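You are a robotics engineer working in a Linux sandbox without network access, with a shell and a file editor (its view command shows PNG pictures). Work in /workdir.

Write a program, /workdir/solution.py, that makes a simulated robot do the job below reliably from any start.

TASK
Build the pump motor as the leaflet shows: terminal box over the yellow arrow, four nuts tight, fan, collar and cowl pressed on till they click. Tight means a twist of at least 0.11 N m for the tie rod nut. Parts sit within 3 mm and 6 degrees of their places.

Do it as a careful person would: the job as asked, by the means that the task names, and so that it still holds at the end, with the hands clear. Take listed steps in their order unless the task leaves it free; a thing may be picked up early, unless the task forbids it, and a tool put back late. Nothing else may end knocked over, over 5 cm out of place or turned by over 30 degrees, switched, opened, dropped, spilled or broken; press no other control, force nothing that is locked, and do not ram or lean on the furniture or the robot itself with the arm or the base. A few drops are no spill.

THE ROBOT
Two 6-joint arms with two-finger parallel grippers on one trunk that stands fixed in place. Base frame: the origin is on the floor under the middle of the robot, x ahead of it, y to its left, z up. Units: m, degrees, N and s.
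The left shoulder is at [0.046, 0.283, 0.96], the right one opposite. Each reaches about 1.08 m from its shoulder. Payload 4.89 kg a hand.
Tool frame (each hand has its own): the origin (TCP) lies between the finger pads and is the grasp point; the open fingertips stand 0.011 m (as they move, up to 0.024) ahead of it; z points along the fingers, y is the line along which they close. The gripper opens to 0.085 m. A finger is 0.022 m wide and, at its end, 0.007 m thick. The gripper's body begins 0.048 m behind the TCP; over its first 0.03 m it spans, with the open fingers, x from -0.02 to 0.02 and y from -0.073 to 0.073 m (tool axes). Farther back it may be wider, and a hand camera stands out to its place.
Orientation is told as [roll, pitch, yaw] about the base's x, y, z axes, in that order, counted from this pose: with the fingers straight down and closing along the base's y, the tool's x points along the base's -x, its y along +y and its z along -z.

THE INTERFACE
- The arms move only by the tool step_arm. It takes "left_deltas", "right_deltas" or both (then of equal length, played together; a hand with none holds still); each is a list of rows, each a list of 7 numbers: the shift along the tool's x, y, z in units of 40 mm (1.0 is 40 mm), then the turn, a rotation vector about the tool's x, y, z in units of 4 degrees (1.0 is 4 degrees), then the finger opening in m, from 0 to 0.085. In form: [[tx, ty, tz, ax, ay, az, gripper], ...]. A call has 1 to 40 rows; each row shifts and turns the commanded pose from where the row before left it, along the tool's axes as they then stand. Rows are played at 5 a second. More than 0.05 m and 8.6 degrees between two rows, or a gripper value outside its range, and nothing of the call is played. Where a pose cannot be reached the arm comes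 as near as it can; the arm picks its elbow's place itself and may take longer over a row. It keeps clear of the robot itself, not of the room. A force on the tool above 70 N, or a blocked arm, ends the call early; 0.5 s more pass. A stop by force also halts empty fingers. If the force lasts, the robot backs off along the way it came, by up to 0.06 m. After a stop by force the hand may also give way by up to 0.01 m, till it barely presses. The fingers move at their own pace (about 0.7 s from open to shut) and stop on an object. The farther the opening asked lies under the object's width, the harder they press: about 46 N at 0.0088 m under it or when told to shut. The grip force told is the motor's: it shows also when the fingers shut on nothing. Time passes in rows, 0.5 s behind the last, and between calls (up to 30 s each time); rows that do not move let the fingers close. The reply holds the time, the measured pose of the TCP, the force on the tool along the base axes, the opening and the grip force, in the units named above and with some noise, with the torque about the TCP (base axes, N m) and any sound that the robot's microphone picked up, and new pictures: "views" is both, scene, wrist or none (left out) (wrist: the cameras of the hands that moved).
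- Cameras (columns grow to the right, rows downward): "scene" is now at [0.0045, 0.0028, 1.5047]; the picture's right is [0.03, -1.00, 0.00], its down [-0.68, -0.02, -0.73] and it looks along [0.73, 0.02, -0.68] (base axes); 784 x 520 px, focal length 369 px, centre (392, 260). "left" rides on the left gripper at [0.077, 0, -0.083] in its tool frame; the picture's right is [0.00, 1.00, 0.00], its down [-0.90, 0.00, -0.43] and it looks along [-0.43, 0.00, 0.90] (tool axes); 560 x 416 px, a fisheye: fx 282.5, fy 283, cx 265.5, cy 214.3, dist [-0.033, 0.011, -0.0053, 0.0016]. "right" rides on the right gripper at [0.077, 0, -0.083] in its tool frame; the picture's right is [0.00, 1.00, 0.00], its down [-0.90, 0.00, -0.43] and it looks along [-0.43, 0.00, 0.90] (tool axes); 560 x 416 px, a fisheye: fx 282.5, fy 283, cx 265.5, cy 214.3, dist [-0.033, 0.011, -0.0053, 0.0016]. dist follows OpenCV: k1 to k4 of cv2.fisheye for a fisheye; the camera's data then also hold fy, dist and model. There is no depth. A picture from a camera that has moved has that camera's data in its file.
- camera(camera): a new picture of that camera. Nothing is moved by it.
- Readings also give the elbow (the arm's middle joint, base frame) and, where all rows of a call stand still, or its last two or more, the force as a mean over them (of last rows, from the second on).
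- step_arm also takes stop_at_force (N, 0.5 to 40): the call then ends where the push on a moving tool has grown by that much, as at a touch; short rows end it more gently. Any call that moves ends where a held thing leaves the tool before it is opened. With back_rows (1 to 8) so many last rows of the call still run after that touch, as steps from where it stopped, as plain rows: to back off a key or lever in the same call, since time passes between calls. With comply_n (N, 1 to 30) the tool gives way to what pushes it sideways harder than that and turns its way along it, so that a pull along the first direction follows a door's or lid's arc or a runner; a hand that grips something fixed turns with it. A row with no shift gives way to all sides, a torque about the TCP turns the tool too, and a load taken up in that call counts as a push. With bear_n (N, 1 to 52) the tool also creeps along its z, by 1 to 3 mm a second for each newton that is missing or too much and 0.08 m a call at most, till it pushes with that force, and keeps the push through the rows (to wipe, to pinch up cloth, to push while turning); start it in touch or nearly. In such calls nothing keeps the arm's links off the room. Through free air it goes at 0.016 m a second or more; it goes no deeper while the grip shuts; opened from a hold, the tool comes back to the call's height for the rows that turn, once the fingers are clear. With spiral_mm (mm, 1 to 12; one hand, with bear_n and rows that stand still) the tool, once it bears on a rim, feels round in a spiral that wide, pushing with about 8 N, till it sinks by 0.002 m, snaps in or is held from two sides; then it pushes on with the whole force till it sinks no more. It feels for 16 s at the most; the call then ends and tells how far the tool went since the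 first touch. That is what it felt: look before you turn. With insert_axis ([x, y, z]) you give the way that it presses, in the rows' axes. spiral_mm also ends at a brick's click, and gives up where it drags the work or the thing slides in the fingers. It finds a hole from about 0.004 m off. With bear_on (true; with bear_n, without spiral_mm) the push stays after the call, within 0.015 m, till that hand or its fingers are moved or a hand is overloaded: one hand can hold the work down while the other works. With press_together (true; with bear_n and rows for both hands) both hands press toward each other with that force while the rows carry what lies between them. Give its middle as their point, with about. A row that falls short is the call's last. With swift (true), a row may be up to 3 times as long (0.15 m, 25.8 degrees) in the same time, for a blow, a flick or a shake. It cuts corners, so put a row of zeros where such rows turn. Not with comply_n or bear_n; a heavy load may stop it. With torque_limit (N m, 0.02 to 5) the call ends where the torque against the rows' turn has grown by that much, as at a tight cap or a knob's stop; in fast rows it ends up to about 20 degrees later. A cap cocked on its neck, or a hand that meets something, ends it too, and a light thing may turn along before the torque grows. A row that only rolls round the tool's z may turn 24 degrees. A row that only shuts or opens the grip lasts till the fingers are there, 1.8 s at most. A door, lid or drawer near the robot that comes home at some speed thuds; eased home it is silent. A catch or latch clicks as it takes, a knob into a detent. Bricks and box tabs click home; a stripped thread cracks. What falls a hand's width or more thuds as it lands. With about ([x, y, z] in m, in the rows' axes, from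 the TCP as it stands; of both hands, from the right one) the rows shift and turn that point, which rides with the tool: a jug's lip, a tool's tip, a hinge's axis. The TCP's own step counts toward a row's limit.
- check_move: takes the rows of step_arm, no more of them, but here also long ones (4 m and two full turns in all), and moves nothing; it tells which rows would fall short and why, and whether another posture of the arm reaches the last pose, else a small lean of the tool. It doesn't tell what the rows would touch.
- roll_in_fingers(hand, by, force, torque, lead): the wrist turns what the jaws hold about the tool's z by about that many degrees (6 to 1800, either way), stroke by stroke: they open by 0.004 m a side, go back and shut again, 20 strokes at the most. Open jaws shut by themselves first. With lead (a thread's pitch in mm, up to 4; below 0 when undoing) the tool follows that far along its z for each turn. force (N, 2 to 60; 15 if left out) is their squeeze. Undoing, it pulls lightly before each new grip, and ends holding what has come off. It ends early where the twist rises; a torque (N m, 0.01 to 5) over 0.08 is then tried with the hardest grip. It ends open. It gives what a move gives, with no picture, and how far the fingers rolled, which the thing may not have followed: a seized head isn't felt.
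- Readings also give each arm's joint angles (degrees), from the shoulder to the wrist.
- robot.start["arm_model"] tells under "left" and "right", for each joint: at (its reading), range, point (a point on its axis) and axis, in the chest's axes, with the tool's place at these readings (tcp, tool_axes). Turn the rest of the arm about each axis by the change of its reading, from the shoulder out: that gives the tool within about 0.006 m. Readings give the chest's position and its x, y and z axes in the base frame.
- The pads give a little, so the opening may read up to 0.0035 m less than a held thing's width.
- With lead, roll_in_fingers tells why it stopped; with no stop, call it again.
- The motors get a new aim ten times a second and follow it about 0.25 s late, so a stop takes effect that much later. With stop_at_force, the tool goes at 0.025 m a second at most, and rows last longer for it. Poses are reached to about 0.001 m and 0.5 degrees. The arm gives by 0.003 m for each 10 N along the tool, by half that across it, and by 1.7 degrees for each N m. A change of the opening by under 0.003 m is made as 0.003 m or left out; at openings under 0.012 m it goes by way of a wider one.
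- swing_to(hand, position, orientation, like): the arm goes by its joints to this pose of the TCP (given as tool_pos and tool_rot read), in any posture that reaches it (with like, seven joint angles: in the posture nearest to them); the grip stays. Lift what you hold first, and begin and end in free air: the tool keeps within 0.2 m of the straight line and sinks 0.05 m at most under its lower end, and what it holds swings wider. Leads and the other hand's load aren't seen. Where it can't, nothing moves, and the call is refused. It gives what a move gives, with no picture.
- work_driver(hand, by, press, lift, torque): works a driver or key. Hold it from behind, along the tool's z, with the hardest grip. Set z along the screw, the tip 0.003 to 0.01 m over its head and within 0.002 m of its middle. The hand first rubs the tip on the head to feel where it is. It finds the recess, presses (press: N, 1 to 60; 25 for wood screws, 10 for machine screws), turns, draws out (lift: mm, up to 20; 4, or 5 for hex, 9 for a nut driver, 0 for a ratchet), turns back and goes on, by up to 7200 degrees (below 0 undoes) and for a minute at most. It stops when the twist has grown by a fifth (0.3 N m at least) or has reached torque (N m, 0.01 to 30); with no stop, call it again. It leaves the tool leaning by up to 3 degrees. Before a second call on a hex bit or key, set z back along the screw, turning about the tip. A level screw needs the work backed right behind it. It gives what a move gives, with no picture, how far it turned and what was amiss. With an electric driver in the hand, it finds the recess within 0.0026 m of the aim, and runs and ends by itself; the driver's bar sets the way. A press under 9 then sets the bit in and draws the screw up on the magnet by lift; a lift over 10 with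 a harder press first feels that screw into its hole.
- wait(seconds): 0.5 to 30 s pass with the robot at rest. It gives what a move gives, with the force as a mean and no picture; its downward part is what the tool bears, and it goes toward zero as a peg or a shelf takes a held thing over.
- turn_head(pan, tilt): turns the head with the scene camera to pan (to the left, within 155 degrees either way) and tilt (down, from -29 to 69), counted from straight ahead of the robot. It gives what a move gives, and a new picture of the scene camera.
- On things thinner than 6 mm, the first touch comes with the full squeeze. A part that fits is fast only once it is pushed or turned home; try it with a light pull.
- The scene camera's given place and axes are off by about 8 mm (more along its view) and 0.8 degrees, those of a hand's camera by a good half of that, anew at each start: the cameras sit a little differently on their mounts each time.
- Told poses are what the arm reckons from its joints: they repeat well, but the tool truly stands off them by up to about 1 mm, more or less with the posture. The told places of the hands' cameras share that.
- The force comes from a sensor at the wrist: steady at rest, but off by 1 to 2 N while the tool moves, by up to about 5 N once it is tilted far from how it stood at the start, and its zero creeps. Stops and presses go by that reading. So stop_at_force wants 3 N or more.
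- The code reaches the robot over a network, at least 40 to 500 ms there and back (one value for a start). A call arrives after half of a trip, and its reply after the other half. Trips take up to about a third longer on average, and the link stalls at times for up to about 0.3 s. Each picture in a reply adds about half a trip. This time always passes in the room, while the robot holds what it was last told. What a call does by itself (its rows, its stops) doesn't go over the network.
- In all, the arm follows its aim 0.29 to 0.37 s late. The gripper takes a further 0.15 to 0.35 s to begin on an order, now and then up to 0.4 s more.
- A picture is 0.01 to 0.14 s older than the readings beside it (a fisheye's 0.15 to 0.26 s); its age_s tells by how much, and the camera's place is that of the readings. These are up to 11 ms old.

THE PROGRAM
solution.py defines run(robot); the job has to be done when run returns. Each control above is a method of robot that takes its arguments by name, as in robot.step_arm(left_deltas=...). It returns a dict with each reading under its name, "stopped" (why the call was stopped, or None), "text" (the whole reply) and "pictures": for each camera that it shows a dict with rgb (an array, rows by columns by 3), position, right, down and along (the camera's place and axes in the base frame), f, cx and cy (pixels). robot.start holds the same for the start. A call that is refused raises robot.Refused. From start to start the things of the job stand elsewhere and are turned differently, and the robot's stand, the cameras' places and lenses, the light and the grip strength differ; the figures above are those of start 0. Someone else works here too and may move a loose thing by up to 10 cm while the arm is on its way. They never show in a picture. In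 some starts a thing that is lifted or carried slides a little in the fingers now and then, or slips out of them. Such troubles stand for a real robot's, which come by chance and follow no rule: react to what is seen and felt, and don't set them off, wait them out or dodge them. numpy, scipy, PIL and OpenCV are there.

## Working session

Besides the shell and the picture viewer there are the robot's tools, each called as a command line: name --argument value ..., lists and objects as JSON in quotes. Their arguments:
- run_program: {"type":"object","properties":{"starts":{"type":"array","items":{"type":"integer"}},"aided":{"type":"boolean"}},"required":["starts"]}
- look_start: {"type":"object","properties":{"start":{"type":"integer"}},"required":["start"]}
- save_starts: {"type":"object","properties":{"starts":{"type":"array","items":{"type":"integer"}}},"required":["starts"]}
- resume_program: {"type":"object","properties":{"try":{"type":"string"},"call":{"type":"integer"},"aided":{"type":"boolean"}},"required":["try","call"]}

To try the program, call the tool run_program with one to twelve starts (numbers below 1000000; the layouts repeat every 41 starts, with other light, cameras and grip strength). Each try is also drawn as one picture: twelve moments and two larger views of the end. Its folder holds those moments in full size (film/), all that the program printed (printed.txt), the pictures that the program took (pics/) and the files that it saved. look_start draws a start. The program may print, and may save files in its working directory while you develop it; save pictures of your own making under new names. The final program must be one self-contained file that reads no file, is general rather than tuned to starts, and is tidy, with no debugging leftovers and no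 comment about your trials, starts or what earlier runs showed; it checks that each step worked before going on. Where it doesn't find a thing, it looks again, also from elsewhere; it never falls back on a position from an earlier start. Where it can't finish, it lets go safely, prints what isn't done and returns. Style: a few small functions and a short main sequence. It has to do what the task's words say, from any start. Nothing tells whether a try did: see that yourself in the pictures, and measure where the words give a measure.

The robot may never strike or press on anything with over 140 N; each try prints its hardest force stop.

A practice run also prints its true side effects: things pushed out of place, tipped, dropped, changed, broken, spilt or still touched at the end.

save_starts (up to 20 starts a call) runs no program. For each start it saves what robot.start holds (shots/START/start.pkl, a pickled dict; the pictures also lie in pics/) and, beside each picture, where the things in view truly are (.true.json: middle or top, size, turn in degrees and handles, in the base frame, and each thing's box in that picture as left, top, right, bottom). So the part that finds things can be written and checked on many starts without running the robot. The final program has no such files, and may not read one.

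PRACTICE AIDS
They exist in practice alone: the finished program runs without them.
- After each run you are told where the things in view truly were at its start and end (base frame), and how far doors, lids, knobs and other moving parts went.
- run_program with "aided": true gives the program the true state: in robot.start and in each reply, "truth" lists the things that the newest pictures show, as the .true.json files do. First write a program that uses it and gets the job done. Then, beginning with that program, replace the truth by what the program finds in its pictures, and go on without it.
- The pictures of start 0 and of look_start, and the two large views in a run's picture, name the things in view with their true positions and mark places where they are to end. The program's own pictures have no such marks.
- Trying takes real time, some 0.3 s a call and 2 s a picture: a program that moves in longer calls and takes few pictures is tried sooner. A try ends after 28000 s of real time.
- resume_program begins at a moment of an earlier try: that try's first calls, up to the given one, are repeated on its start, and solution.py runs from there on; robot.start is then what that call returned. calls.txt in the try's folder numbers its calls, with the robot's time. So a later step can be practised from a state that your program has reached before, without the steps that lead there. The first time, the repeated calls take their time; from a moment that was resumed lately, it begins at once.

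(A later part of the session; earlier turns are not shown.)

View /workdir/runs/032_start2/film.png

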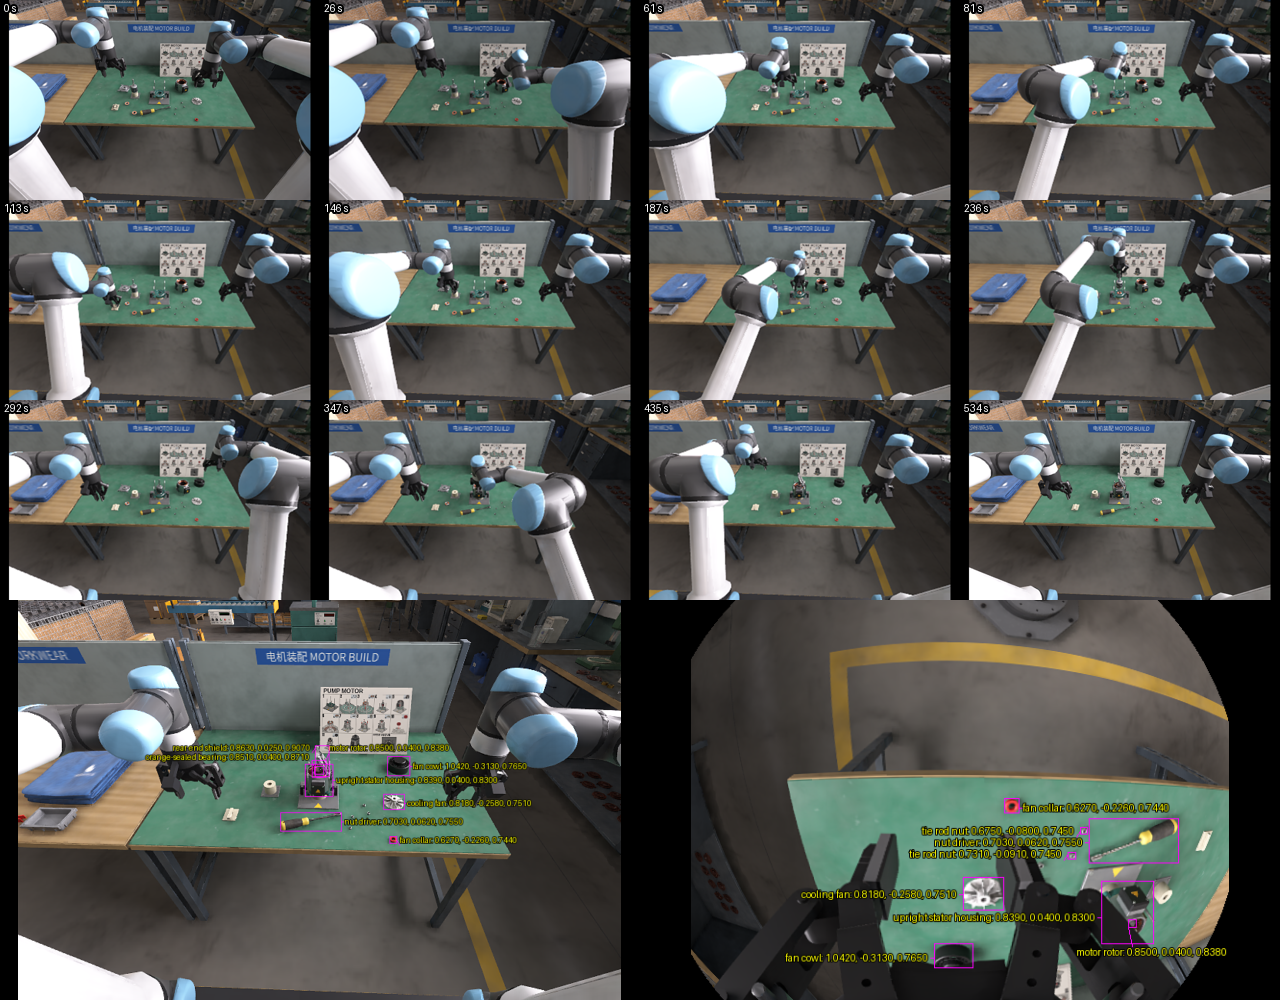

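```bash
cd /workdir; cat dev/part1.py
```

```text
"""Builds the pump motor on its jig. Lengths are in mm, angles in degrees, forces in N."""
from dataclasses import dataclass, field, replace

import cv2
import numpy as np
from scipy import ndimage, optimize
from scipy.spatial.transform import Rotation

UP = np.array([0., 0., 1.])
BENCH = 740  # rough height of the bench top; each hand measures it anew on the jig


class Failure(Exception):
    """A step could not be done."""


class Slip(Failure):
    """A part left the fingers."""


# ---------------------------------------------------------------- shapes of the parts

def turn(yaw):
    return Rotation.from_euler('z', yaw, degrees=True).as_matrix()


def wrap(angle, period=360):
    return (angle + period / 2) % period - period / 2


def circle(radius, height, centre=(0, 0), count=60):
    """Edge samples (point, tangent) on a level circle."""
    turns = turn(np.arange(count) * 360 / count)
    return np.stack([turns[..., 0] * radius + (*centre, height), turns[..., 1]], 1)


def outline(corners, count=8):
    """Edge samples (point, tangent) along a chain of straight edges."""
    corners = np.array(corners, float)
    return np.array([(a + (b - a) * t, (b - a) / np.linalg.norm(b - a))
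                     for a, b in zip(corners, corners[1:]) for t in np.linspace(0.12, 0.88, count)])


@dataclass(eq=False)
class Kind:
    """A part's shape, counted from the middle of its foot."""
    name: str
    rings: list  # (radius, height) of the circles that show from above
    shade: list  # (radius, height) of a dark band and of a lighter one
    solids: list  # (x, y, half length, half width, rounding, height) of the room it takes
    marks: list = field(default_factory=list)  # edges that show how it is turned
    period: float = 360  # turn after which the marks repeat
    count: int = 1
    stand: float = 0  # height above the bench at which it waits

    def __post_init__(self):
        self.circles = np.vstack([circle(*ring) for ring in self.rings])
        self.edges = np.vstack([self.circles, *self.marks])
        self.top = UP * max(height for _, height in self.rings)


@dataclass(eq=False)
class Part:
    kind: Kind
    foot: np.ndarray
    yaw: float = 0.


RODS = [np.array([38.9 * x, 38.9 * y, 0]) for x, y in ((1, 1), (-1, -1), (1, -1), (-1, 1))]
JIG = Kind('jig', [(18.4, 51), (23.2, 51), (35.8, 55), (39.2, 55)], [(4, 35), (37.5, 55)],
           [(0, 0, 80, 80, 0, 7), (0, 0, 0, 0, 45, 55), (0, 0, 9, 76, 0, 50), *[(*rod[:2], 0, 0, 4, 146) for rod in RODS]],
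           [outline([(80, 80, 7), (-80, 80, 7), (-80, -80, 7), (80, -80, 7), (80, 80, 7)], 12),
            outline([(-52, 0, 7), (-78.5, 16, 7), (-78.5, -16, 7), (-52, 0, 7)], 20)])
WASHER = Kind('wave washer', [(16.9, 2), (13, 2)], [(15, 2), (10, 2)], [(0, 0, 30, 24, 0, 2)],
              [outline([(30, 24, -10), (-30, 24, -10), (-30, -24, -10), (30, -24, -10), (30, 24, -10)])], 180, stand=14)
BEARING = Kind('bearing', [(17.5, 11), (14.3, 11), (10.5, 11), (7.3, 11)], [(4, 11), (12.4, 11)],
               [(0, 0, 0, 0, 17.5, 11)], count=2)
ROTOR = Kind('rotor', [(5.8, 160), (23.4, 98)], [(45, 0), (18, 98)],
             [(0, 0, 0, 0, 26, 100), (0, 0, 0, 0, 8, 160)], stand=5)
STATOR = Kind('stator housing', [(44.8, 76), (39.5, 76), (26.8, 68)], [(12, 69), (42, 76)],
              [(0, 0, 0, 0, 52, 76), (-60, 0, 17, 25, 0, 66)],
              [outline([(-46, 25, 65), (-76.5, 25, 65), (-76.5, -25, 65), (-46, -25, 65)], 16),
               outline([(-60.5, 25, 65), (-60.5, -25, 65)], 16)])
SHIELD = Kind('rear end shield', [(22.4, 19), (7.2, 19), (45, 9), (41.8, 13)], [(3, 19), (15, 19)],
              [(0, 0, 0, 0, 60, 19)], [circle(r, 12, rod[:2], 16) for rod in RODS for r in (3.4, 7)], 90)
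NUT = Kind('nut', [(2.9, 9), (5.2, 9)], [(1, 9), (4.1, 9)], [(0, 0, 0, 0, 6, 9)],
           [outline([turn(a) @ (5.77, 0, 9) for a in range(0, 361, 60)])], 60, count=4)
FAN = Kind('fan', [(12.1, 22), (5.9, 22), (39.2, 2)], [(3, 22), (9, 22)], [(0, 0, 0, 0, 39, 12), (0, 0, 0, 0, 12, 22)])
COLLAR = Kind('collar', [(11, 8), (6, 8)], [(3, 8), (8.5, 8)], [(0, 0, 0, 0, 11, 8)])
COWL = Kind('cowl', [(26.1, 50), (45.6, 36)], [(15, 50), (75, 0)], [(0, 0, 0, 0, 46, 36), (0, 0, 0, 0, 26, 50)])
ROTOR_STAND = Kind('rotor stand', [(25, 50)], [], [(0, 0, 0, 0, 25, 55), (0, 0, 32, 32, 0, 0)])
LARGEST_FIRST = (SHIELD, STATOR, COWL, FAN, ROTOR, BEARING, WASHER, COLLAR, NUT)

# An open finger's outline along the tool's axes, and the hand camera's told place along its own.
FINGER = np.vstack([outline([(10.7, 49.5, 0), (10.7, 49.5, 9)]), outline([(-10.8, 42.8, 6), (-10.8, 42.8, -14)]),
                    outline([(8.6, 49.5, 10.8), (8.6, 42.8, 10.8), (-8.5, 42.8, 10.8)])])
EYE = np.array([0, -33.7, -108.1])


# ---------------------------------------------------------------- seeing

def sample(image, pixels):
    rows = pixels.reshape(-1, *pixels.shape[-2:]).astype(np.float32)
    values = cv2.remap(image, rows, None, cv2.INTER_LINEAR, borderMode=cv2.BORDER_REPLICATE)
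    return values.reshape(*pixels.shape[:-1], -1)


class View:
    """A hand camera's picture. The mount (shift, turn) corrects the camera's told place."""

    def __init__(self, picture, pose, opening, mount):
        self.picture, self.pose, self.opening = picture, pose, opening
        self.image = cv2.GaussianBlur(np.sqrt(picture['rgb'].astype(np.float32)), None, 0.6)
        self.slopes = np.dstack([cv2.Scharr(self.image, -1, *way) / 32 for way in ((1, 0), (0, 1))])
        self.grain = np.median((self.slopes[:250, 100:-100] ** 2).sum(-1))
        self.set_mount(mount)

    def set_mount(self, mount):
        axes = Rotation.from_matrix(np.array([self.picture[key] for key in ('right', 'down', 'along')]).T)
        self.eye = self.pose.at + axes.apply(EYE + mount[:3])
        self.axes = (axes * Rotation.from_rotvec(mount[3:], degrees=True)).as_matrix()
        return self

    def project(self, points):
        lens, local = self.picture, (points - self.eye) @ self.axes
        off = np.hypot(local[..., 0], local[..., 1]) + 1e-9
        angle = np.arctan2(off, local[..., 2])
        scale = angle * np.polyval([*lens['dist'][::-1], 1], angle ** 2) / off
        return local[..., :2] * scale[..., None] * (lens['f'], lens['fy']) + (lens['cx'], lens['cy'])

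    def shows(self, pixels):
        """Which pixels lie inside the lens's circle and clear of the fingers."""
        u, v = pixels[..., 0] - self.picture['cx'], pixels[..., 1] - self.picture['cy']
        return (np.hypot(u, v) < 260) & (pixels[..., 1] > 2) & (v < np.where(np.abs(u) < self.opening, 140, 32))

    def edge_slopes(self, edges):
        """The picture's slope across and along each edge sample, and whether it is in sight."""
        pixels = self.project(edges[:, 0])
        way = self.project(edges[:, 0] + 0.1 * edges[:, 1]) - pixels
        way /= np.linalg.norm(way, axis=-1, keepdims=True) + 1e-12
        du, dv = np.split(sample(self.slopes, pixels), 2, -1)
        across = np.linalg.norm(du * way[:, 1:] - dv * way[:, :1], axis=-1)
        along = np.linalg.norm(du * way[:, :1] + dv * way[:, 1:], axis=-1)
        return across, along, self.shows(pixels)

    def brightness(self, points):
        return np.median(sample(self.image, self.project(points)).mean(-1))


def placed(edges, foot, yaw):
    return edges @ turn(yaw).T + (foot, np.zeros(3))


def sharpness(views, edges):
    """How strongly the pictures show these edges; it peaks where they lie exactly."""
    slopes = (view.edge_slopes(edges) for view in views)
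    return sum(np.mean(np.sqrt(np.maximum(across - along, 0)) * seen) for across, along, seen in slopes)


def likeness(view, part):
    """Up to 1 where the picture shows the part's circles there, whatever the light."""
    across, along, seen = view.edge_slopes(placed(part.kind.circles, part.foot, 0))
    fits = (across ** 2 - along ** 2) / (across ** 2 + along ** 2 + 6 * view.grain)
    return fits[seen].mean() if seen.mean() > 0.5 else 0.


def recognised(view, part):
    dark, light = (view.brightness(circle(*band)[:, 0] + part.foot) for band in part.kind.shade)
    return light > 1.1 * dark and likeness(view, part) > 0.6


def climb(score, start, step):
    """The nearest top of a score."""
    corners = np.vstack([np.zeros(len(start)), np.eye(len(start))])
    best = optimize.minimize(lambda x: -score(start + x * step), corners[0], method='Nelder-Mead',
                             options={'initial_simplex': corners, 'xatol': 0.05, 'fatol': 1})
    return start + best.x * step


def fit(views, kind, foot):
    """The part's exact place and turn, from a guess that is good to about a millimetre."""
    foot = climb(lambda at: sharpness(views, placed(kind.circles, at, 0)), foot, 0.6)
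    if not kind.marks:
        return Part(kind, foot)
    marks = np.vstack(kind.marks)
    yaw = max(np.arange(0, kind.period, 1.5), key=lambda yaw: sharpness(views, placed(marks, foot, yaw)))
    pose = climb(lambda x: sharpness(views, placed(kind.edges, x[:3], x[3])), np.r_[foot, yaw], 0.4)
    return Part(kind, pose[:3], wrap(pose[3], kind.period))


def ring_votes(view, ring, grid):
    """For each foot on a 1 mm grid, how well the edges round it run along the ring."""
    radius, height = ring
    pixels = view.project(grid + UP * height)
    seen = view.shows(pixels)
    flat = cv2.GaussianBlur(sample(view.image, pixels), None, 0.7)
    slope = (cv2.Scharr(flat, -1, 0, 1) + 1j * cv2.Scharr(flat, -1, 1, 0)) / 32
    ways = (slope ** 2).sum(-1) * seen / ((np.abs(slope) ** 2).sum(-1) + 6 * view.grain)
    span = np.arange(-int(radius) - 2, int(radius) + 3)
    spokes = span[:, None] + 1j * span
    band = np.maximum(0, 1 - np.abs(np.abs(spokes) - radius))
    kernel = band / band.sum() * np.exp(2j * np.angle(spokes))
    votes = sum(cv2.filter2D(side(ways).astype(np.float32), -1, side(kernel)) for side in (np.real, np.imag))
    return votes, seen / np.linalg.norm(grid - view.eye, axis=-1) ** 4 + 1e-15


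def scan(views, kind, middle, reach, number):
    """The likeliest feet of such a part in a level square, the best first, with their votes."""
    span = np.arange(-reach - 50, reach + 51.)
    grid = middle + np.stack(np.meshgrid(span, span, [0], indexing='ij'), -1)[:, :, 0]
    votes, weights = np.array([ring_votes(view, ring, grid) for view in views for ring in kind.rings]).swapaxes(0, 1)
    total = np.average(votes, 0, weights)[50:-50, 50:-50]
    peaks = total == ndimage.maximum_filter(total, 11)
    order = np.argsort(-total[peaks])[:number]
    return list(zip(grid[50:-50, 50:-50][peaks][order], total[peaks][order]))
```

```bash
cd /workdir; cat dev/part2.py
```

```text
# ---------------------------------------------------------------- moving

@dataclass
class Pose:
    """Place and axes of a hand's grasp point."""
    at: np.ndarray
    axes: np.ndarray

    def __add__(self, shift):
        return Pose(self.at + shift, self.axes)

    def back(self, distance):
        return self + -distance * self.axes[:, 2]

    def at_height(self, height):
        return self + UP * (height - self.at[2])

    def way_to(self, goal):
        """The shift and the turn, along the tool's axes, that lead to the goal."""
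        spin = Rotation.from_matrix(self.axes.T @ goal.axes).as_rotvec(degrees=True)
        return np.array([(goal.at - self.at) @ self.axes, spin])

    def after(self, way):
        return Pose(self.at + self.axes @ way[0], self.axes @ Rotation.from_rotvec(way[1], degrees=True).as_matrix())


def pointing(yaw, tilt, spin=0):
    """Tool axes with the fingers leaning forward by tilt, toward the heading yaw."""
    return Rotation.from_euler('zyz', [spin, -tilt, yaw], degrees=True).as_matrix() @ np.diag([-1., 1., -1.])


def finger_reach(opening):
    """How far the fingertips stand ahead of the grasp point."""
    return np.sqrt(57 ** 2 - (opening / 2 - 6) ** 2) - 33


class Arm:
    """One arm: the pose it was last told to take (aim), its readings, and what its camera has found."""

    def __init__(self, robot, side):
        self.robot, self.side = robot, side
        self.sign = 1 if side == 'left' else -1
        self.shoulder = 1000 * np.add(robot.start['chest position'], robot.start['arm_model'][side]['point'][0])
        self.mount, self.opening, self.clicked = np.zeros(6), 85, False
        self.jig, self.parts, self.hold = None, [], None
        self.read(robot.start)
        self.aim = self.pose

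    def read(self, reply):
        readings = {key[len(self.side) + 1:]: value for key, value in reply.items() if key.startswith(self.side)}
        axes = Rotation.from_euler('xyz', readings['tool_rot'], degrees=True).as_matrix() @ pointing(0, 0)
        self.pose = Pose(1000 * np.array(readings['tool_pos']), axes)
        self.width = 1000 * readings['gripper_width']
        self.force, self.torque = np.array(readings.get('mean force', readings['ft_force'])), readings['torque']
        self.clicked |= 'snap' in str(reply.get('heard'))
        self.stopped = reply['stopped']

    def row(self, way):
        return [*(way / [[40], [4]]).ravel().tolist(), self.opening / 1000]

    def rows(self, *poses):
        """Rows that carry the aim through these poses, rounded as the robot rounds them."""
        rows = []
        for pose in poses:
            shift, spin = self.aim.way_to(pose)
            way = np.array([shift.round(1), spin.round(2)])
            self.aim = self.aim.after(way)
            rows.append(self.row(way))
        return rows

    def line(self, goal, step=45):
        start, way = self.aim, self.aim.way_to(goal)
        count = int(max(np.linalg.norm(way, axis=1) / (step, 8))) + 1
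        return self.rows(*[start.after(way * k / count) for k in range(1, count + 1)])

    def pause(self):
        return self.rows(self.aim)

    def play(self, rows, **options):
        """Plays the rows and tells whether they ran to their end."""
        for first in range(0, len(rows), 40):
            self.read(self.robot.step_arm(**{self.side + '_deltas': rows[first:first + 40]}, **options))
            if self.stopped:
                self.aim = self.pose
                break
        if self.hold and self.width < self.hold.width - 1.3:
            name, self.hold = self.hold.step.kind.name, None
            raise Slip(f'the {name} slipped out')
        return not self.stopped

    def glide(self, rows, **options):
        """Plays rows that end in free air, where the readings show what the aim is off by."""
        if not self.play(rows, **options):
            return False
        miss = self.aim.way_to(self.pose)
        self.aim = self.aim.after(miss * (1 if np.linalg.norm(miss[0]) > 2 else 0.4))
        return True

    def move(self, goal, step=45):
        while not self.glide(self.line(goal, step) + self.pause()):
            if 'left the tool' not in self.stopped:
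                raise Failure(f'the {self.side} arm is blocked')

    def feel(self, goal, step=5):
        """Moves slowly, stops at a touch, and tells whether the way was free."""
        return self.glide(self.line(goal, step), stop_at_force=6)

    def jaws(self, opening):
        self.opening = min(opening, 85)
        self.play(self.pause())

    def look(self):
        self.play(self.pause())
        return View(self.robot.camera(camera=self.side)['pictures'][self.side], self.pose, self.width, self.mount)

    def heading(self, point):
        return np.degrees(np.arctan2(*(point - self.shoulder)[1::-1]))

    def reaches(self, pose):
        """Whether the arm gets there with a little to spare."""
        rows = [self.row(self.aim.way_to(pose + turn(self.heading(pose.at))[:, 0] * 6))]
        return not any('fall short' in key for key in self.robot.check_move(**{self.side + '_deltas': rows}))

    def cruise_height(self):
        """Height of the grasp point at which the hand and its load clear everything."""
        return BENCH + 192 + max(28, self.hold.hang if self.hold else 0)

    def rise(self):
        if self.aim.at[2] < self.cruise_height() - 1:
            self.move(self.aim.at_height(self.cruise_height()), 25)

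    def cruise(self, pose):
        """Goes up, and across to above the pose."""
        self.rise()
        self.move(pose.at_height(max(pose.at[2], self.cruise_height())))

    def park(self):
        self.cruise(Pose(np.array([520, 330 * self.sign, BENCH + 300.]), pointing(0, 0)))


# ---------------------------------------------------------------- finding

def room(points, parts):
    """The least distance from these points to the parts, below zero inside one."""
    least = np.inf
    for part in parts:
        local = (points - part.foot) @ turn(part.yaw)
        for x, y, length, width, rounding, height in part.kind.solids:
            out = np.abs(local[:, :2] - (x, y)) - (length, width)
            aside = np.linalg.norm(np.maximum(out, 0), axis=1) + np.minimum(out.max(1), 0) - rounding
            least = min(least, np.maximum(aside, local[:, 2] - height).min())
    return least


def tour(arm, round_number):
    """Pictures of this arm's half of the bench, from other places in each round."""
    shift = turn(100 * round_number)[:, 0] * 50 * min(round_number, 1)
    axes = pointing(20 * (round_number % 2) * -arm.sign, 12)
    arm.rise()
    arm.jaws(85)
    views = []
    for x, y in ((690, 330), (880, 330), (880, 120), (690, 120)):
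        arm.cruise(Pose(np.array([x, y * arm.sign, BENCH + 250]) + shift, axes))
        views.append(arm.look())
    return views


def sight_jig(view, foot, reach):
    """The jig as one picture shows it."""
    ray = foot + JIG.top - view.eye
    ray /= np.linalg.norm(ray)
    hits = [scan([view], JIG, foot + depth * ray, reach, 1)[0] for depth in (-8, 0, 8)]
    foot, _ = max(hits, key=lambda hit: hit[1])
    ways = np.array([*view.axes.T[:2], 4 * ray])
    shift = climb(lambda x: sharpness([view], placed(JIG.circles, foot + x @ ways, 0)), np.zeros(3), 0.5) @ ways
    return Part(JIG, foot + shift)


def sight_finger(view, side):
    """Where the middle of an open finger is, and where the picture shows it."""
    edges = placed(FINGER * (1, side, 1) @ view.pose.axes.T, view.pose.at, 0)
    ways, middle = view.axes.T[:2], edges[:, 0].mean(0)

    def score(x):
        across, along, _ = view.edge_slopes(placed(edges, x @ ways, 0))
        return np.sqrt(np.maximum(across - along, 0)).sum()

    return middle, middle + climb(score, max(np.mgrid[-4:4:17j, -4:4:17j].reshape(2, -1).T, key=score), 0.3) @ ways


def solve_mount(views, mount, foot, fingers):
    """The camera's mount and the jig's place on which all these pictures agree."""
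    jigs = [(view, sight_jig(view.set_mount(mount), foot, 25)) for view in views]
    sights = [(view, None, jig.foot + JIG.top) for view, jig in jigs if likeness(view, jig) > 0.55]
    if len(sights) < 5:
        raise Failure('the jig is not seen well enough')
    sights += [(view, *sight_finger(view, side)) for view in views for side in fingers]
    sights = [(view, known, (shown - view.eye) @ view.axes) for view, known, shown in sights]

    def misses(x):
        errors = [x[:3] / 5, x[3:6] / 0.35]
        for view, known, shown in sights:
            point = (x[6:] + JIG.top if known is None else known) - view.set_mount(x[:6]).eye
            miss, ray = point @ view.axes - shown, shown / np.linalg.norm(shown)
            errors.append((miss - 0.9 * ray * (miss @ ray)) / 0.3)
        return np.concatenate(errors)

    x = optimize.least_squares(misses, np.r_[mount, foot], loss='soft_l1').x
    return x[:6], x[6:]


def find_jig(arm):
    """Finds the jig and sets the hand's camera true on it. Gives the pictures of the bench."""
    for round_number in range(3):
        views = tour(arm, round_number)
        jigs = [(view, sight_jig(view, np.array([830, 0, BENCH]), 180)) for view in views[2:]]
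        view, jig = max(jigs, key=lambda sight: likeness(*sight))
        if likeness(view, jig) > 0.65:
            break
    else:
        raise Failure('the jig was not found')
    close, foot = [], jig.foot
    for yaw, tilt, ahead, aside in ((-55, 20, 0, 0), (-20, 25, 90, 50), (-20, 35, 0, 0), (0, 15, 20, -70),
                                    (30, 30, 100, 0), (55, 20, 0, 40)):
        axes = pointing(arm.heading(foot) + yaw * arm.sign, tilt)
        height = arm.cruise_height() - foot[2] - JIG.top[2] + ahead * axes[2, 0]
        arm.cruise(Pose(foot + JIG.top - axes @ (ahead, aside, height / -axes[2, 2]), axes))
        close.append(arm.look())
    for fingers in ((), (1, -1)):
        arm.mount, foot = solve_mount(views[2:] + close, arm.mount, foot, fingers)
    arm.jig = Part(JIG, foot, fit([view.set_mount(arm.mount) for view in close], JIG, foot).yaw)
    return [view.set_mount(arm.mount) for view in views]


def survey(job, arm, views):
    """Notes the loose parts in these pictures that the arm has still to fit."""
    wanted = [step.kind for step in job.todo if step.side == arm.side]
    arm.parts = []
    for kind in (kind for kind in LARGEST_FIRST if kind in wanted):
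        middle = np.array([830, 220 * arm.sign, arm.jig.foot[2] + kind.stand])
        for foot, _ in scan(views, kind, middle, 300, 2 * kind.count + 3):
            if room(np.array([foot + UP * 9]), job.fixed + arm.parts) > 0:
                part = fit(views, kind, foot)
                if abs(part.foot[2] - foot[2]) < 10 and any(recognised(view, part) for view in views):
                    arm.parts.append(part)
    note('survey %s' % [(p.kind.name[:6], *p.foot.round().astype(int).tolist(), round(p.yaw)) for p in arm.parts], arm)
```

```bash
cd /workdir; cat dev/part3.py; cat dev/wrap.py; cat dev/build.sh
```

```text
# ---------------------------------------------------------------- gripping

LAST_LOOK = 45  # how far short of a grip the hand stops to measure the part


@dataclass(eq=False)
class Step:
    """How a part is gripped and where it goes."""
    kind: Kind
    side: str
    width: float  # between the pads
    tips: float  # height of the pads' lowest corner above the part's foot
    tilts: tuple  # leans of the fingers, the best first
    seat: np.ndarray  # place of the part's foot on the jig
    slack: float  # how far above that it may stop and still be on its way in
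    finish: callable  # brings it home, lets go, and tells whether it is home
    squeeze: float = 0  # opening asked for while it is held


@dataclass
class Hold:
    """A grip: the part as it stood on the bench, and the hand's pose, heading, lean and opening there."""
    step: Step
    part: Part
    pose: Pose
    yaw: float
    tilt: float
    width: float = 0

    @property
    def hang(self):
        return self.pose.at[2] - self.part.foot[2]

    def pose_at(self, foot, yaw):
        """The pose, with the hand at this heading, that puts the part's foot there."""
        turned = turn(yaw - self.yaw)
        return Pose(foot + turned @ (self.pose.at - self.part.foot), turned @ self.pose.axes)


def grip_pose(step, foot, yaw, tilt):
    axes = pointing(yaw, tilt)
    if step.kind is STATOR:  # hooked by its rim, one finger inside and one on the terminal box
        tips = foot + turn(yaw) @ (-36.1, 0, step.tips) + 21.3 * axes[:, 0]
        return Pose(tips, pointing(yaw, tilt, 90)).back(finger_reach(step.width))
    behind = np.interp(tilt, (0, 10, 25, 33), (11, 5, 3, 1.5))
    return Pose(foot + turn(yaw) @ (-behind, 0, step.tips) - 11 * axes[:, 0], axes).back(finger_reach(step.width))


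def hand_points(pose, opening):
    """Points all over the hand: fingers, linkage, body and camera."""
    half, tip = opening / 2, finger_reach(opening)
    boxes = [(-11, 11, half, half + 7, tip - 12, tip), (-11, 11, half, half + 14, -15, tip - 12),
             (-15, 15, half, half + 28, -45, -15), (-19, 19, 0, max(62, half + 28), -95, -45),
             (-38, 38, 0, 38, -200, -95), (38, 98, 0, 22, -115, -83)]
    points = np.vstack([np.mgrid[x0:x1:6j, y0:y1:6j, z0:z1:6j].reshape(3, -1).T for x0, x1, y0, y1, z0, z1 in boxes])
    return np.vstack([points, points * (1, -1, 1)]) @ pose.axes.T + pose.at


def grip_headings(arm, part):
    heading = arm.heading(part.foot)
    if part.kind in (STATOR, WASHER, NUT):
        return [yaw for yaw in part.yaw + part.kind.period * np.arange(-3, 4) if abs(yaw - heading) < 100]
    return heading + np.arange(-90, 91, 15)


def plan_grip(job, arm, step, tried):
    """The part of this kind and the grip on it that leave the hand the most room."""
    plans = []
    for part in (part for part in arm.parts if part.kind is step.kind):
        others = job.fixed + [other for other in arm.parts if other is not part]
        for rank, tilt in enumerate(step.tilts):
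            for yaw in grip_headings(arm, part):
                pose = grip_pose(step, part.foot, yaw, tilt)
                clear = min(room(hand_points(pose.back(back), step.width + 12), others) for back in (0, LAST_LOOK))
                misses = sum(np.linalg.norm(part.foot - old.part.foot) < 10 and abs(yaw - old.yaw) < 25 for old in tried)
                merit = min(clear, 15) - abs(yaw - arm.heading(part.foot)) / 20 - 5 * rank - 8 * misses
                if clear > -2:
                    plans.append((merit, Hold(step, part, pose, yaw, tilt)))
    for _, plan in sorted(plans, key=lambda plan: -plan[0]):
        if arm.reaches(plan.pose) and arm.reaches(plan.pose.at_height(arm.cruise_height())):
            return plan
    return None


def inspect(arm, part, pose):
    """Measures a part from above and again close up. None where it is no longer there."""
    views, foot = [], part.foot
    arm.cruise(pose)
    while len(views) < 2:
        if views and not arm.feel(pose):
            return None
        views.append(arm.look())
        foot, _ = scan(views[-1:], part.kind, foot, 8, 1)[0]
        if likeness(views[-1], Part(part.kind, foot)) < 0.45:
            return None
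    seen = fit(views, part.kind, foot)
    if any(likeness(view, seen) < 0.55 for view in views):
        return None
    too_low = arm.jig.foot[2] + part.kind.stand - seen.foot[2]
    if abs(too_low) < 5:  # the bench's height tells the depth as well as the pictures do
        ray = seen.foot + part.kind.top - views[-1].eye
        seen.foot += ray / ray[2] * too_low / 2
    return seen


def release(arm, step):
    arm.hold = None
    arm.jaws(step.width + 8)
    arm.move(arm.aim.back(12), 6)


def take(arm, plan):
    """Measures the planned part close up, grips it, and tells whether it is in the fingers."""
    step = plan.step
    arm.rise()
    arm.jaws(step.width + 12)
    part = inspect(arm, plan.part, plan.pose.back(LAST_LOOK))
    if part is None:
        return False
    yaw = min(grip_headings(arm, part), key=lambda yaw: abs(yaw - plan.yaw))
    pose = grip_pose(step, part.foot, yaw, plan.tilt)
    arm.move(pose.back(LAST_LOOK - 10))
    if not arm.feel(pose):
        return False
    arm.jaws(step.squeeze)
    if abs(arm.width - step.width) > 1.5:
        release(arm, step)
        return False
    part.foot += pose.axes[:, 1] * pose.way_to(arm.pose)[0, 1]  # the fingers draw it to their middle
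    arm.hold = Hold(step, part, arm.pose, yaw, plan.tilt, arm.width)
    arm.parts.remove(plan.part)
    note('gripped', arm)
    arm.move(arm.aim + UP * 20, 10)
    return True


def fetch(job, arm, step):
    """Picks up a part for this step, and looks round again where it is not to be had."""
    tried = []
    for round_number in range(5):
        plan = plan_grip(job, arm, step, tried)
        if plan:
            if take(arm, plan):
                return
            tried.append(plan)
        note('miss %s' % (plan and (plan.part.foot.round(), plan.yaw),), arm)
        survey(job, arm, tour(arm, round_number))
    raise Failure(f'no {step.kind.name} could be picked up')


def carry(arm, goal):
    """Brings the held part to above the goal."""
    if arm.hold.step.kind is not ROTOR:
        arm.cruise(goal)
        return
    height = arm.hold.pose.at[2] + 62  # too long to lift over the tie rods, it passes between two of them
    gates = [arm.jig.foot + turn(arm.jig.yaw + angle)[:, 0] * 125 for angle in (0, 90, 180, 270)]
    gate = min(gates, key=lambda gate: np.linalg.norm(gate - arm.hold.part.foot))
    arm.move(arm.aim.at_height(height), 15)
    arm.move(Pose(gate, goal.axes).at_height(height), 20)
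    if not arm.feel(goal.at_height(height)):
        raise Failure('the rotor does not pass between the tie rods')


def put_back(arm):
    """Sets the held part down where it was taken."""
    hold = arm.hold
    carry(arm, hold.pose)
    arm.feel(hold.pose, 3)
    release(arm, hold.step)
    arm.parts.append(hold.part)


# ---------------------------------------------------------------- fitting

SEARCH = [np.zeros(3)] + [turn(angle + 30 * (size > 2))[:, 0] * size
                          for size in (1.1, 2.2) for angle in (0, 180, 60, 240, 120, 300)]


def placing_heading(arm, foot):
    hold, heading = arm.hold, arm.heading(foot)
    if hold.step.kind in (STATOR, SHIELD):  # the terminal box over the arrow, the ears over the tie rods
        return heading + wrap(hold.yaw - hold.part.yaw + arm.jig.yaw - heading, hold.step.kind.period)
    return arm.jig.yaw if arm.side == 'left' else heading


def insert(arm, foot):
    """Lowers the held part toward its seat, feeling round for the way in where it catches."""
    yaw = placing_heading(arm, foot)
    goal = arm.hold.pose_at(foot, yaw)
    carry(arm, goal)
    note('above', arm, goal, look=True)
    for offset in SEARCH:
        spot = goal + turn(yaw) @ offset
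        arm.move(spot.at_height(arm.aim.at[2]))
        if arm.aim.at[2] < goal.at[2] + 14 or arm.feel(spot + UP * 10, 4):
            arm.feel(spot, 1.5)
        note('lowered', arm, goal)
        if arm.pose.at[2] < goal.at[2] + arm.hold.step.slack:
            return True
        arm.move(arm.pose + UP * 4)
    return False


def push(arm, force):
    """Presses straight down till this force is reached or something clicks, and eases off."""
    start, rest = arm.aim, arm.force[2]
    for _ in range(20):
        if arm.force[2] - rest > force or arm.clicked:
            break
        arm.play(arm.line(arm.aim + UP * -3) + arm.pause())
    note('pushed', arm, start)
    arm.move(start.at_height(arm.pose.at[2] + 0.5), 8)


def press_top(arm, step, part):
    """Presses on the part with the fingertips, and tells by their height whether it is home."""
    tips = replace(step, width=24 if step.width > 40 else 14, tips=step.kind.top[2])
    goal = grip_pose(tips, part.foot, *((arm.jig.yaw, 0) if arm.side == 'left' else (arm.heading(part.foot), 25)))
    arm.move(arm.aim.at_height(max(arm.aim.at[2], goal.at[2]) + 12))
    arm.jaws(tips.width)
    arm.move(goal + UP * 20)
    arm.feel(goal + UP * -2, 2)
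    push(arm, 40 if arm.side == 'left' else 55)
    note('pressed', arm, goal)
    return arm.clicked or arm.pose.at[2] < goal.at[2] + 2


def drop_in(arm, step, part):
    """Lets the washer go in the mouth of its pocket, and looks whether it lies on the floor of it."""
    release(arm, step)
    part.foot = part.foot - UP * 10.5
    for back in (25, 60):
        arm.move(arm.aim.back(back), 15)
        view = arm.look()
        seen = Part(WASHER, scan([view], WASHER, part.foot, 2, 1)[0][0])
        note('washer %s %.2f %s' % ((seen.foot - part.foot).round(1), likeness(view, seen), [round(float(view.brightness(circle(*band)[:, 0] + seen.foot)), 1) for band in WASHER.shade]), arm)
        if likeness(view, seen) > 0.6:
            return True
    return False


def set_down(arm, step, part):
    push(arm, 14)
    release(arm, step)
    return True


def press_in(arm, step, part):
    return set_down(arm, step, part) and press_top(arm, step, part)


def click_on(arm, step, part):
    push(arm, 42)
    note('click %s' % arm.clicked, arm)
    release(arm, step)
    return arm.clicked or press_top(arm, step, part)


# ---------------------------------------------------------------- nuts

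PITCH = 1


def swing(arm, nut, yaw, pace, turning):
    """Rows that swing the fingers round a nut to this heading, following the thread where they turn it."""
    rows, count = [], int(np.ceil(abs(yaw - nut.yaw) / pace - 0.01))
    for step in np.diff(np.linspace(nut.yaw, yaw, count + 1)):
        nut.yaw += step
        nut.foot = nut.foot + UP * turning * PITCH * step / 360
        rows += arm.rows(grip_pose(NUTS[0], nut.foot, nut.yaw, NUTS[0].tilts[0]))
    return rows


def run_down(arm, step, nut):
    """Spins the nut down its thread, to just short of the shield. The nut's yaw is the hand's heading on it."""
    heading = nut.yaw = arm.heading(nut.foot)
    nut.foot = nut.foot - UP * 0.5
    for stroke in range(16):
        arm.opening = 16
        rows = arm.pause() + swing(arm, nut, heading + 60, 24, False) + arm.pause()
        arm.opening = 0
        rows += arm.pause() + swing(arm, nut, heading - 60, 20, True) + arm.pause()
        if not arm.play(rows, swift=True) or arm.width < step.width - 1.5:
            release(arm, step)
            raise Slip('a nut did not stay on its tie rod')
        nut.foot[:2] += 0.05 * arm.force[:2]  # the sideways push shows where the tie rod truly is
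        note('stroke %s %.2f' % (nut.foot.round(1), twist(arm, nut)), arm, nut=nut, when=stroke % 5 == 0)
    release(arm, step)
    return True


def twist(arm, nut):
    return arm.torque[2] + np.cross(arm.pose.at - nut.foot, arm.force)[2] / 1000


def steady_twist(arm, nut):
    readings = []
    for _ in range(4):
        arm.read(arm.robot.wait(seconds=0.5))
        readings.append(twist(arm, nut))
    return np.mean(readings)


def tighten(arm, nut):
    """Turns a nut till it bears well over the twist asked."""
    heading = arm.heading(nut.foot)
    nut.yaw = heading + 30 + wrap(nut.yaw - heading - 30, 60)
    pose = grip_pose(NUTS[0], nut.foot, nut.yaw, NUTS[0].tilts[0])
    arm.cruise(pose.back(25))
    arm.move(pose.back(25))
    arm.feel(pose)
    for _ in range(10):
        idle = steady_twist(arm, nut)
        arm.jaws(0)
        narrowest = arm.width
        note('', arm, log=True)
        while nut.yaw > heading - 60 and twist(arm, nut) - idle < 0.24 and arm.width < narrowest + 0.7:
            arm.play(swing(arm, nut, nut.yaw - 6, 6, True))
            narrowest = min(narrowest, arm.width)
            note('%d/%d' % (100 * (twist(arm, nut) - idle), 10 * arm.width - 100), arm, log=True)
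        loaded = steady_twist(arm, nut)
        note('F%s' % arm.force.round().tolist(), arm, log=True)
        arm.jaws(18)
        borne = loaded - steady_twist(arm, nut)
        note('twist %.2f' % borne, arm, nut=nut)
        if borne > 0.17:
            nut.yaw += 4  # the pads give, so the nut lags behind them
            arm.move(arm.aim.back(20))
            return
        arm.glide(swing(arm, nut, nut.yaw + 60 * ((heading + 61 - nut.yaw) // 60), 8, False) + arm.pause())
    raise Failure('a nut does not get tight')


# ---------------------------------------------------------------- the job

CORE = [Step(WASHER, 'left', 34, -1, (0,), UP * 52.5, 4, drop_in, squeeze=32),
        Step(BEARING, 'left', 35, 5, (0,), UP * 43.5, 5.5, press_in),
        Step(ROTOR, 'left', 12, 132, (0,), UP * 18, 6, set_down),
        Step(STATOR, 'right', 40.8, 69.5, (18,), UP * 52, 3.5, set_down, squeeze=20),
        Step(BEARING, 'left', 35, 3, (0, 15), UP * 126, 5, set_down),
        Step(SHIELD, 'left', 45.7, 13.5, (10, 20), UP * 124, 7.5, press_in)]
NUTS = [Step(NUT, 'right', 10, 3, (33,), rod + UP * 142, 1.3, run_down) for rod in RODS]
TOP = [Step(FAN, 'right', 24, 13.5, (25,), UP * 146, 5, click_on),
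       Step(COLLAR, 'right', 22, 1.5, (25,), UP * 168.5, 4, click_on),
       Step(COWL, 'right', 52, 38, (30, 38), UP * 133, 6, click_on)]


class Job:
    """The two arms, the one at work, the steps still to do and what stands fixed on the bench."""

    def __init__(self, robot):
        self.arms = {side: Arm(robot, side) for side in ('left', 'right')}
        self.arm, self.todo, self.fixed = self.arms['right'], CORE + NUTS + TOP, []

    def use(self, side):
        """The arm of this side, with the other one out of its way."""
        if self.arm.side != side:
            self.arm.park()
            self.arm = self.arms[side]
        return self.arm


def look_round(job):
    for side in ('right', 'left'):
        arm = job.use(side)
        views = find_jig(arm)
        job.fixed = [arm.jig]
        note('jig %s %.1f' % (arm.jig.foot.round(1), arm.jig.yaw), arm)
        survey(job, arm, views)


def mount(job, step):
    """Fetches a part and fits it. One that slips out or does not go in is taken up anew."""
    arm = job.use(step.side)
    for _ in range(4):
        part = Part(step.kind, arm.jig.foot + turn(arm.jig.yaw) @ step.seat, arm.jig.yaw)
        try:
            fetch(job, arm, step)
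            if step.kind is ROTOR:
                stand = Part(ROTOR_STAND, arm.hold.part.foot)
            arm.clicked = False
            if not insert(arm, part.foot):
                put_back(arm)
                continue
            arm.hold = None
            if not step.finish(arm, step, part):
                raise Failure(f'the {step.kind.name} is not home')
        except Slip as slip:
            print(f'Looking again: {slip}.')
            note('SLIP', arm)
            survey(job, arm, tour(arm, 0))
            continue
        job.fixed += [part, stand] if step.kind is ROTOR else [part]
        job.todo.remove(step)
        return part
    raise Failure(f'the {step.kind.name} could not be fitted')


def build(job):
    look_round(job)
    for step in CORE:
        mount(job, step)
    nuts = [mount(job, step) for step in NUTS]
    for nut in nuts + nuts:  # crosswise, and all once more
        tighten(job.arm, nut)
    for step in TOP:
        mount(job, step)


def run(robot):
    job = Job(robot)
    try:
        build(job)
        print('Done: the motor is built.')
    except (Failure, robot.Refused) as trouble:
        print(f'Not done: {trouble}. Still to fit:', ', '.join(step.kind.name for step in job.todo))
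    try:
        if job.arm.hold:
            put_back(job.arm)
        job.arm.park()
    except (Failure, robot.Refused) as trouble:
        print(f'The hand could not be taken clear: {trouble}.')


# ======== development wrapper
import pickle as _pickle, traceback as _tb
_NAMES = {WASHER:'wave washer',BEARING:'orange-sealed bearing',ROTOR:'motor rotor',SHIELD:'rear end shield',STATOR:'upright stator housing',NUT:'tie rod nut',FAN:'cooling fan',COLLAR:'fan collar',COWL:'fan cowl'}
class _Spy:
    def __init__(s, robot): s.r, s.start, s.n, s.log, s.truth, s.t, s.out = robot, robot.start, 0, [], [], 0, open('notes.txt', 'w'); s.Refused = robot.Refused
    def __getattr__(s, name):
        f = getattr(s.r, name)
        def call(**kw):
            r = f(**kw); s.n += 1; s.t = r.get('time_s', s.t); s.truth = r.get('truth', s.truth)
            if r.get('stopped') and 'as was asked' not in r['stopped']: s.say('  STOP', r['stopped'][:150])
            if r.get('heard'): s.say('  HEARD', r['heard'])
            if name != 'check_move' and any('out of reach' in k for k in r): s.say('  SHORT', [(k, v) for k, v in r.items() if 'out of reach' in k])
            if name == 'camera': s.log.append(dict(n=s.n, side=kw['camera'], pic=r['pictures'][kw['camera']], truth=r.get('truth'), where=[f.name for f in _tb.extract_stack()[-6:-1]], state=_state(kw['camera'])))
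            return r
        return call
    def say(s, *a): print(s.n, int(s.t), *a, file=s.out, flush=True)
_arms = {}
def _state(side):
    a = _arms.get(side)
    if a is None: return None
    h = a.hold
    return dict(at=a.pose.at, axes=a.pose.axes, w=a.width, mount=a.mount, jig=a.jig and (a.jig.foot, a.jig.yaw), hold=h and (h.step.kind.name, h.part.foot, h.part.yaw, h.pose.at, h.pose.axes))
_init = Arm.__init__
def _arm_init(self, robot, side): _init(self, robot, side); _arms[side] = self
Arm.__init__ = _arm_init
_buf = []
def _true(s, k, foot):
    c = [o for o in s.truth or [] if o['name'] == _NAMES[k]]
    if not c: return ''
    o = min(c, key=lambda o: np.linalg.norm(np.array(o['centre']) * 1000 - foot)); f = np.r_[np.array(o['centre'][:2]), o['foot_top_z'][0]] * 1000
    if k is STATOR: f = f + turn(o['yaw'] + 90)[:, 0] * 11.5
    return 'true %s d %s y%d t%d' % (_f(f, 0), _f(f - foot), o['yaw'], o['tilt'])
def _f(v, n=1): return '(' + ' '.join('%.*f' % (n, x) for x in v) + ')'
_last = {}
def note(tag, arm, goal=None, look=False, nut=None, when=True, log=False):
    if not when: return
    if log: _buf.append(tag); return
    if look: arm.look()
    s = arm.robot; t = ''
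    if arm.hold: _last[arm.side] = arm.hold
    h = arm.hold or (_last.get(arm.side) if tag.split()[0] in ('pushed', 'click', 'pressed', 'SLIP') else None)
    if nut: t = _true(s, NUT, nut.foot) + ' ' + ' '.join(_buf); _buf.clear()
    elif h:
        foot = arm.pose.at + arm.pose.axes @ h.pose.axes.T @ (h.part.foot - h.pose.at); k = h.step.kind
        t = k.name[:6] + ' ' + (_true(s, k, foot) or _f(foot))
    s.say(tag, t, ('togo %s' % _f(arm.pose.at - goal.at)) if goal else '', 'w%.1f F%s' % (arm.width, _f(arm.force, 0)))
_run = run
def run(robot):
    spy = _Spy(robot)
    try: _run(spy)
    except Exception: spy.say(_tb.format_exc()); raise
    finally: _pickle.dump(spy.log, open('log.pkl', 'wb'))
cd /workdir; cat dev/part1.py dev/part2.py dev/part3.py dev/wrap.py > solution.py; python -c "import solution"
```

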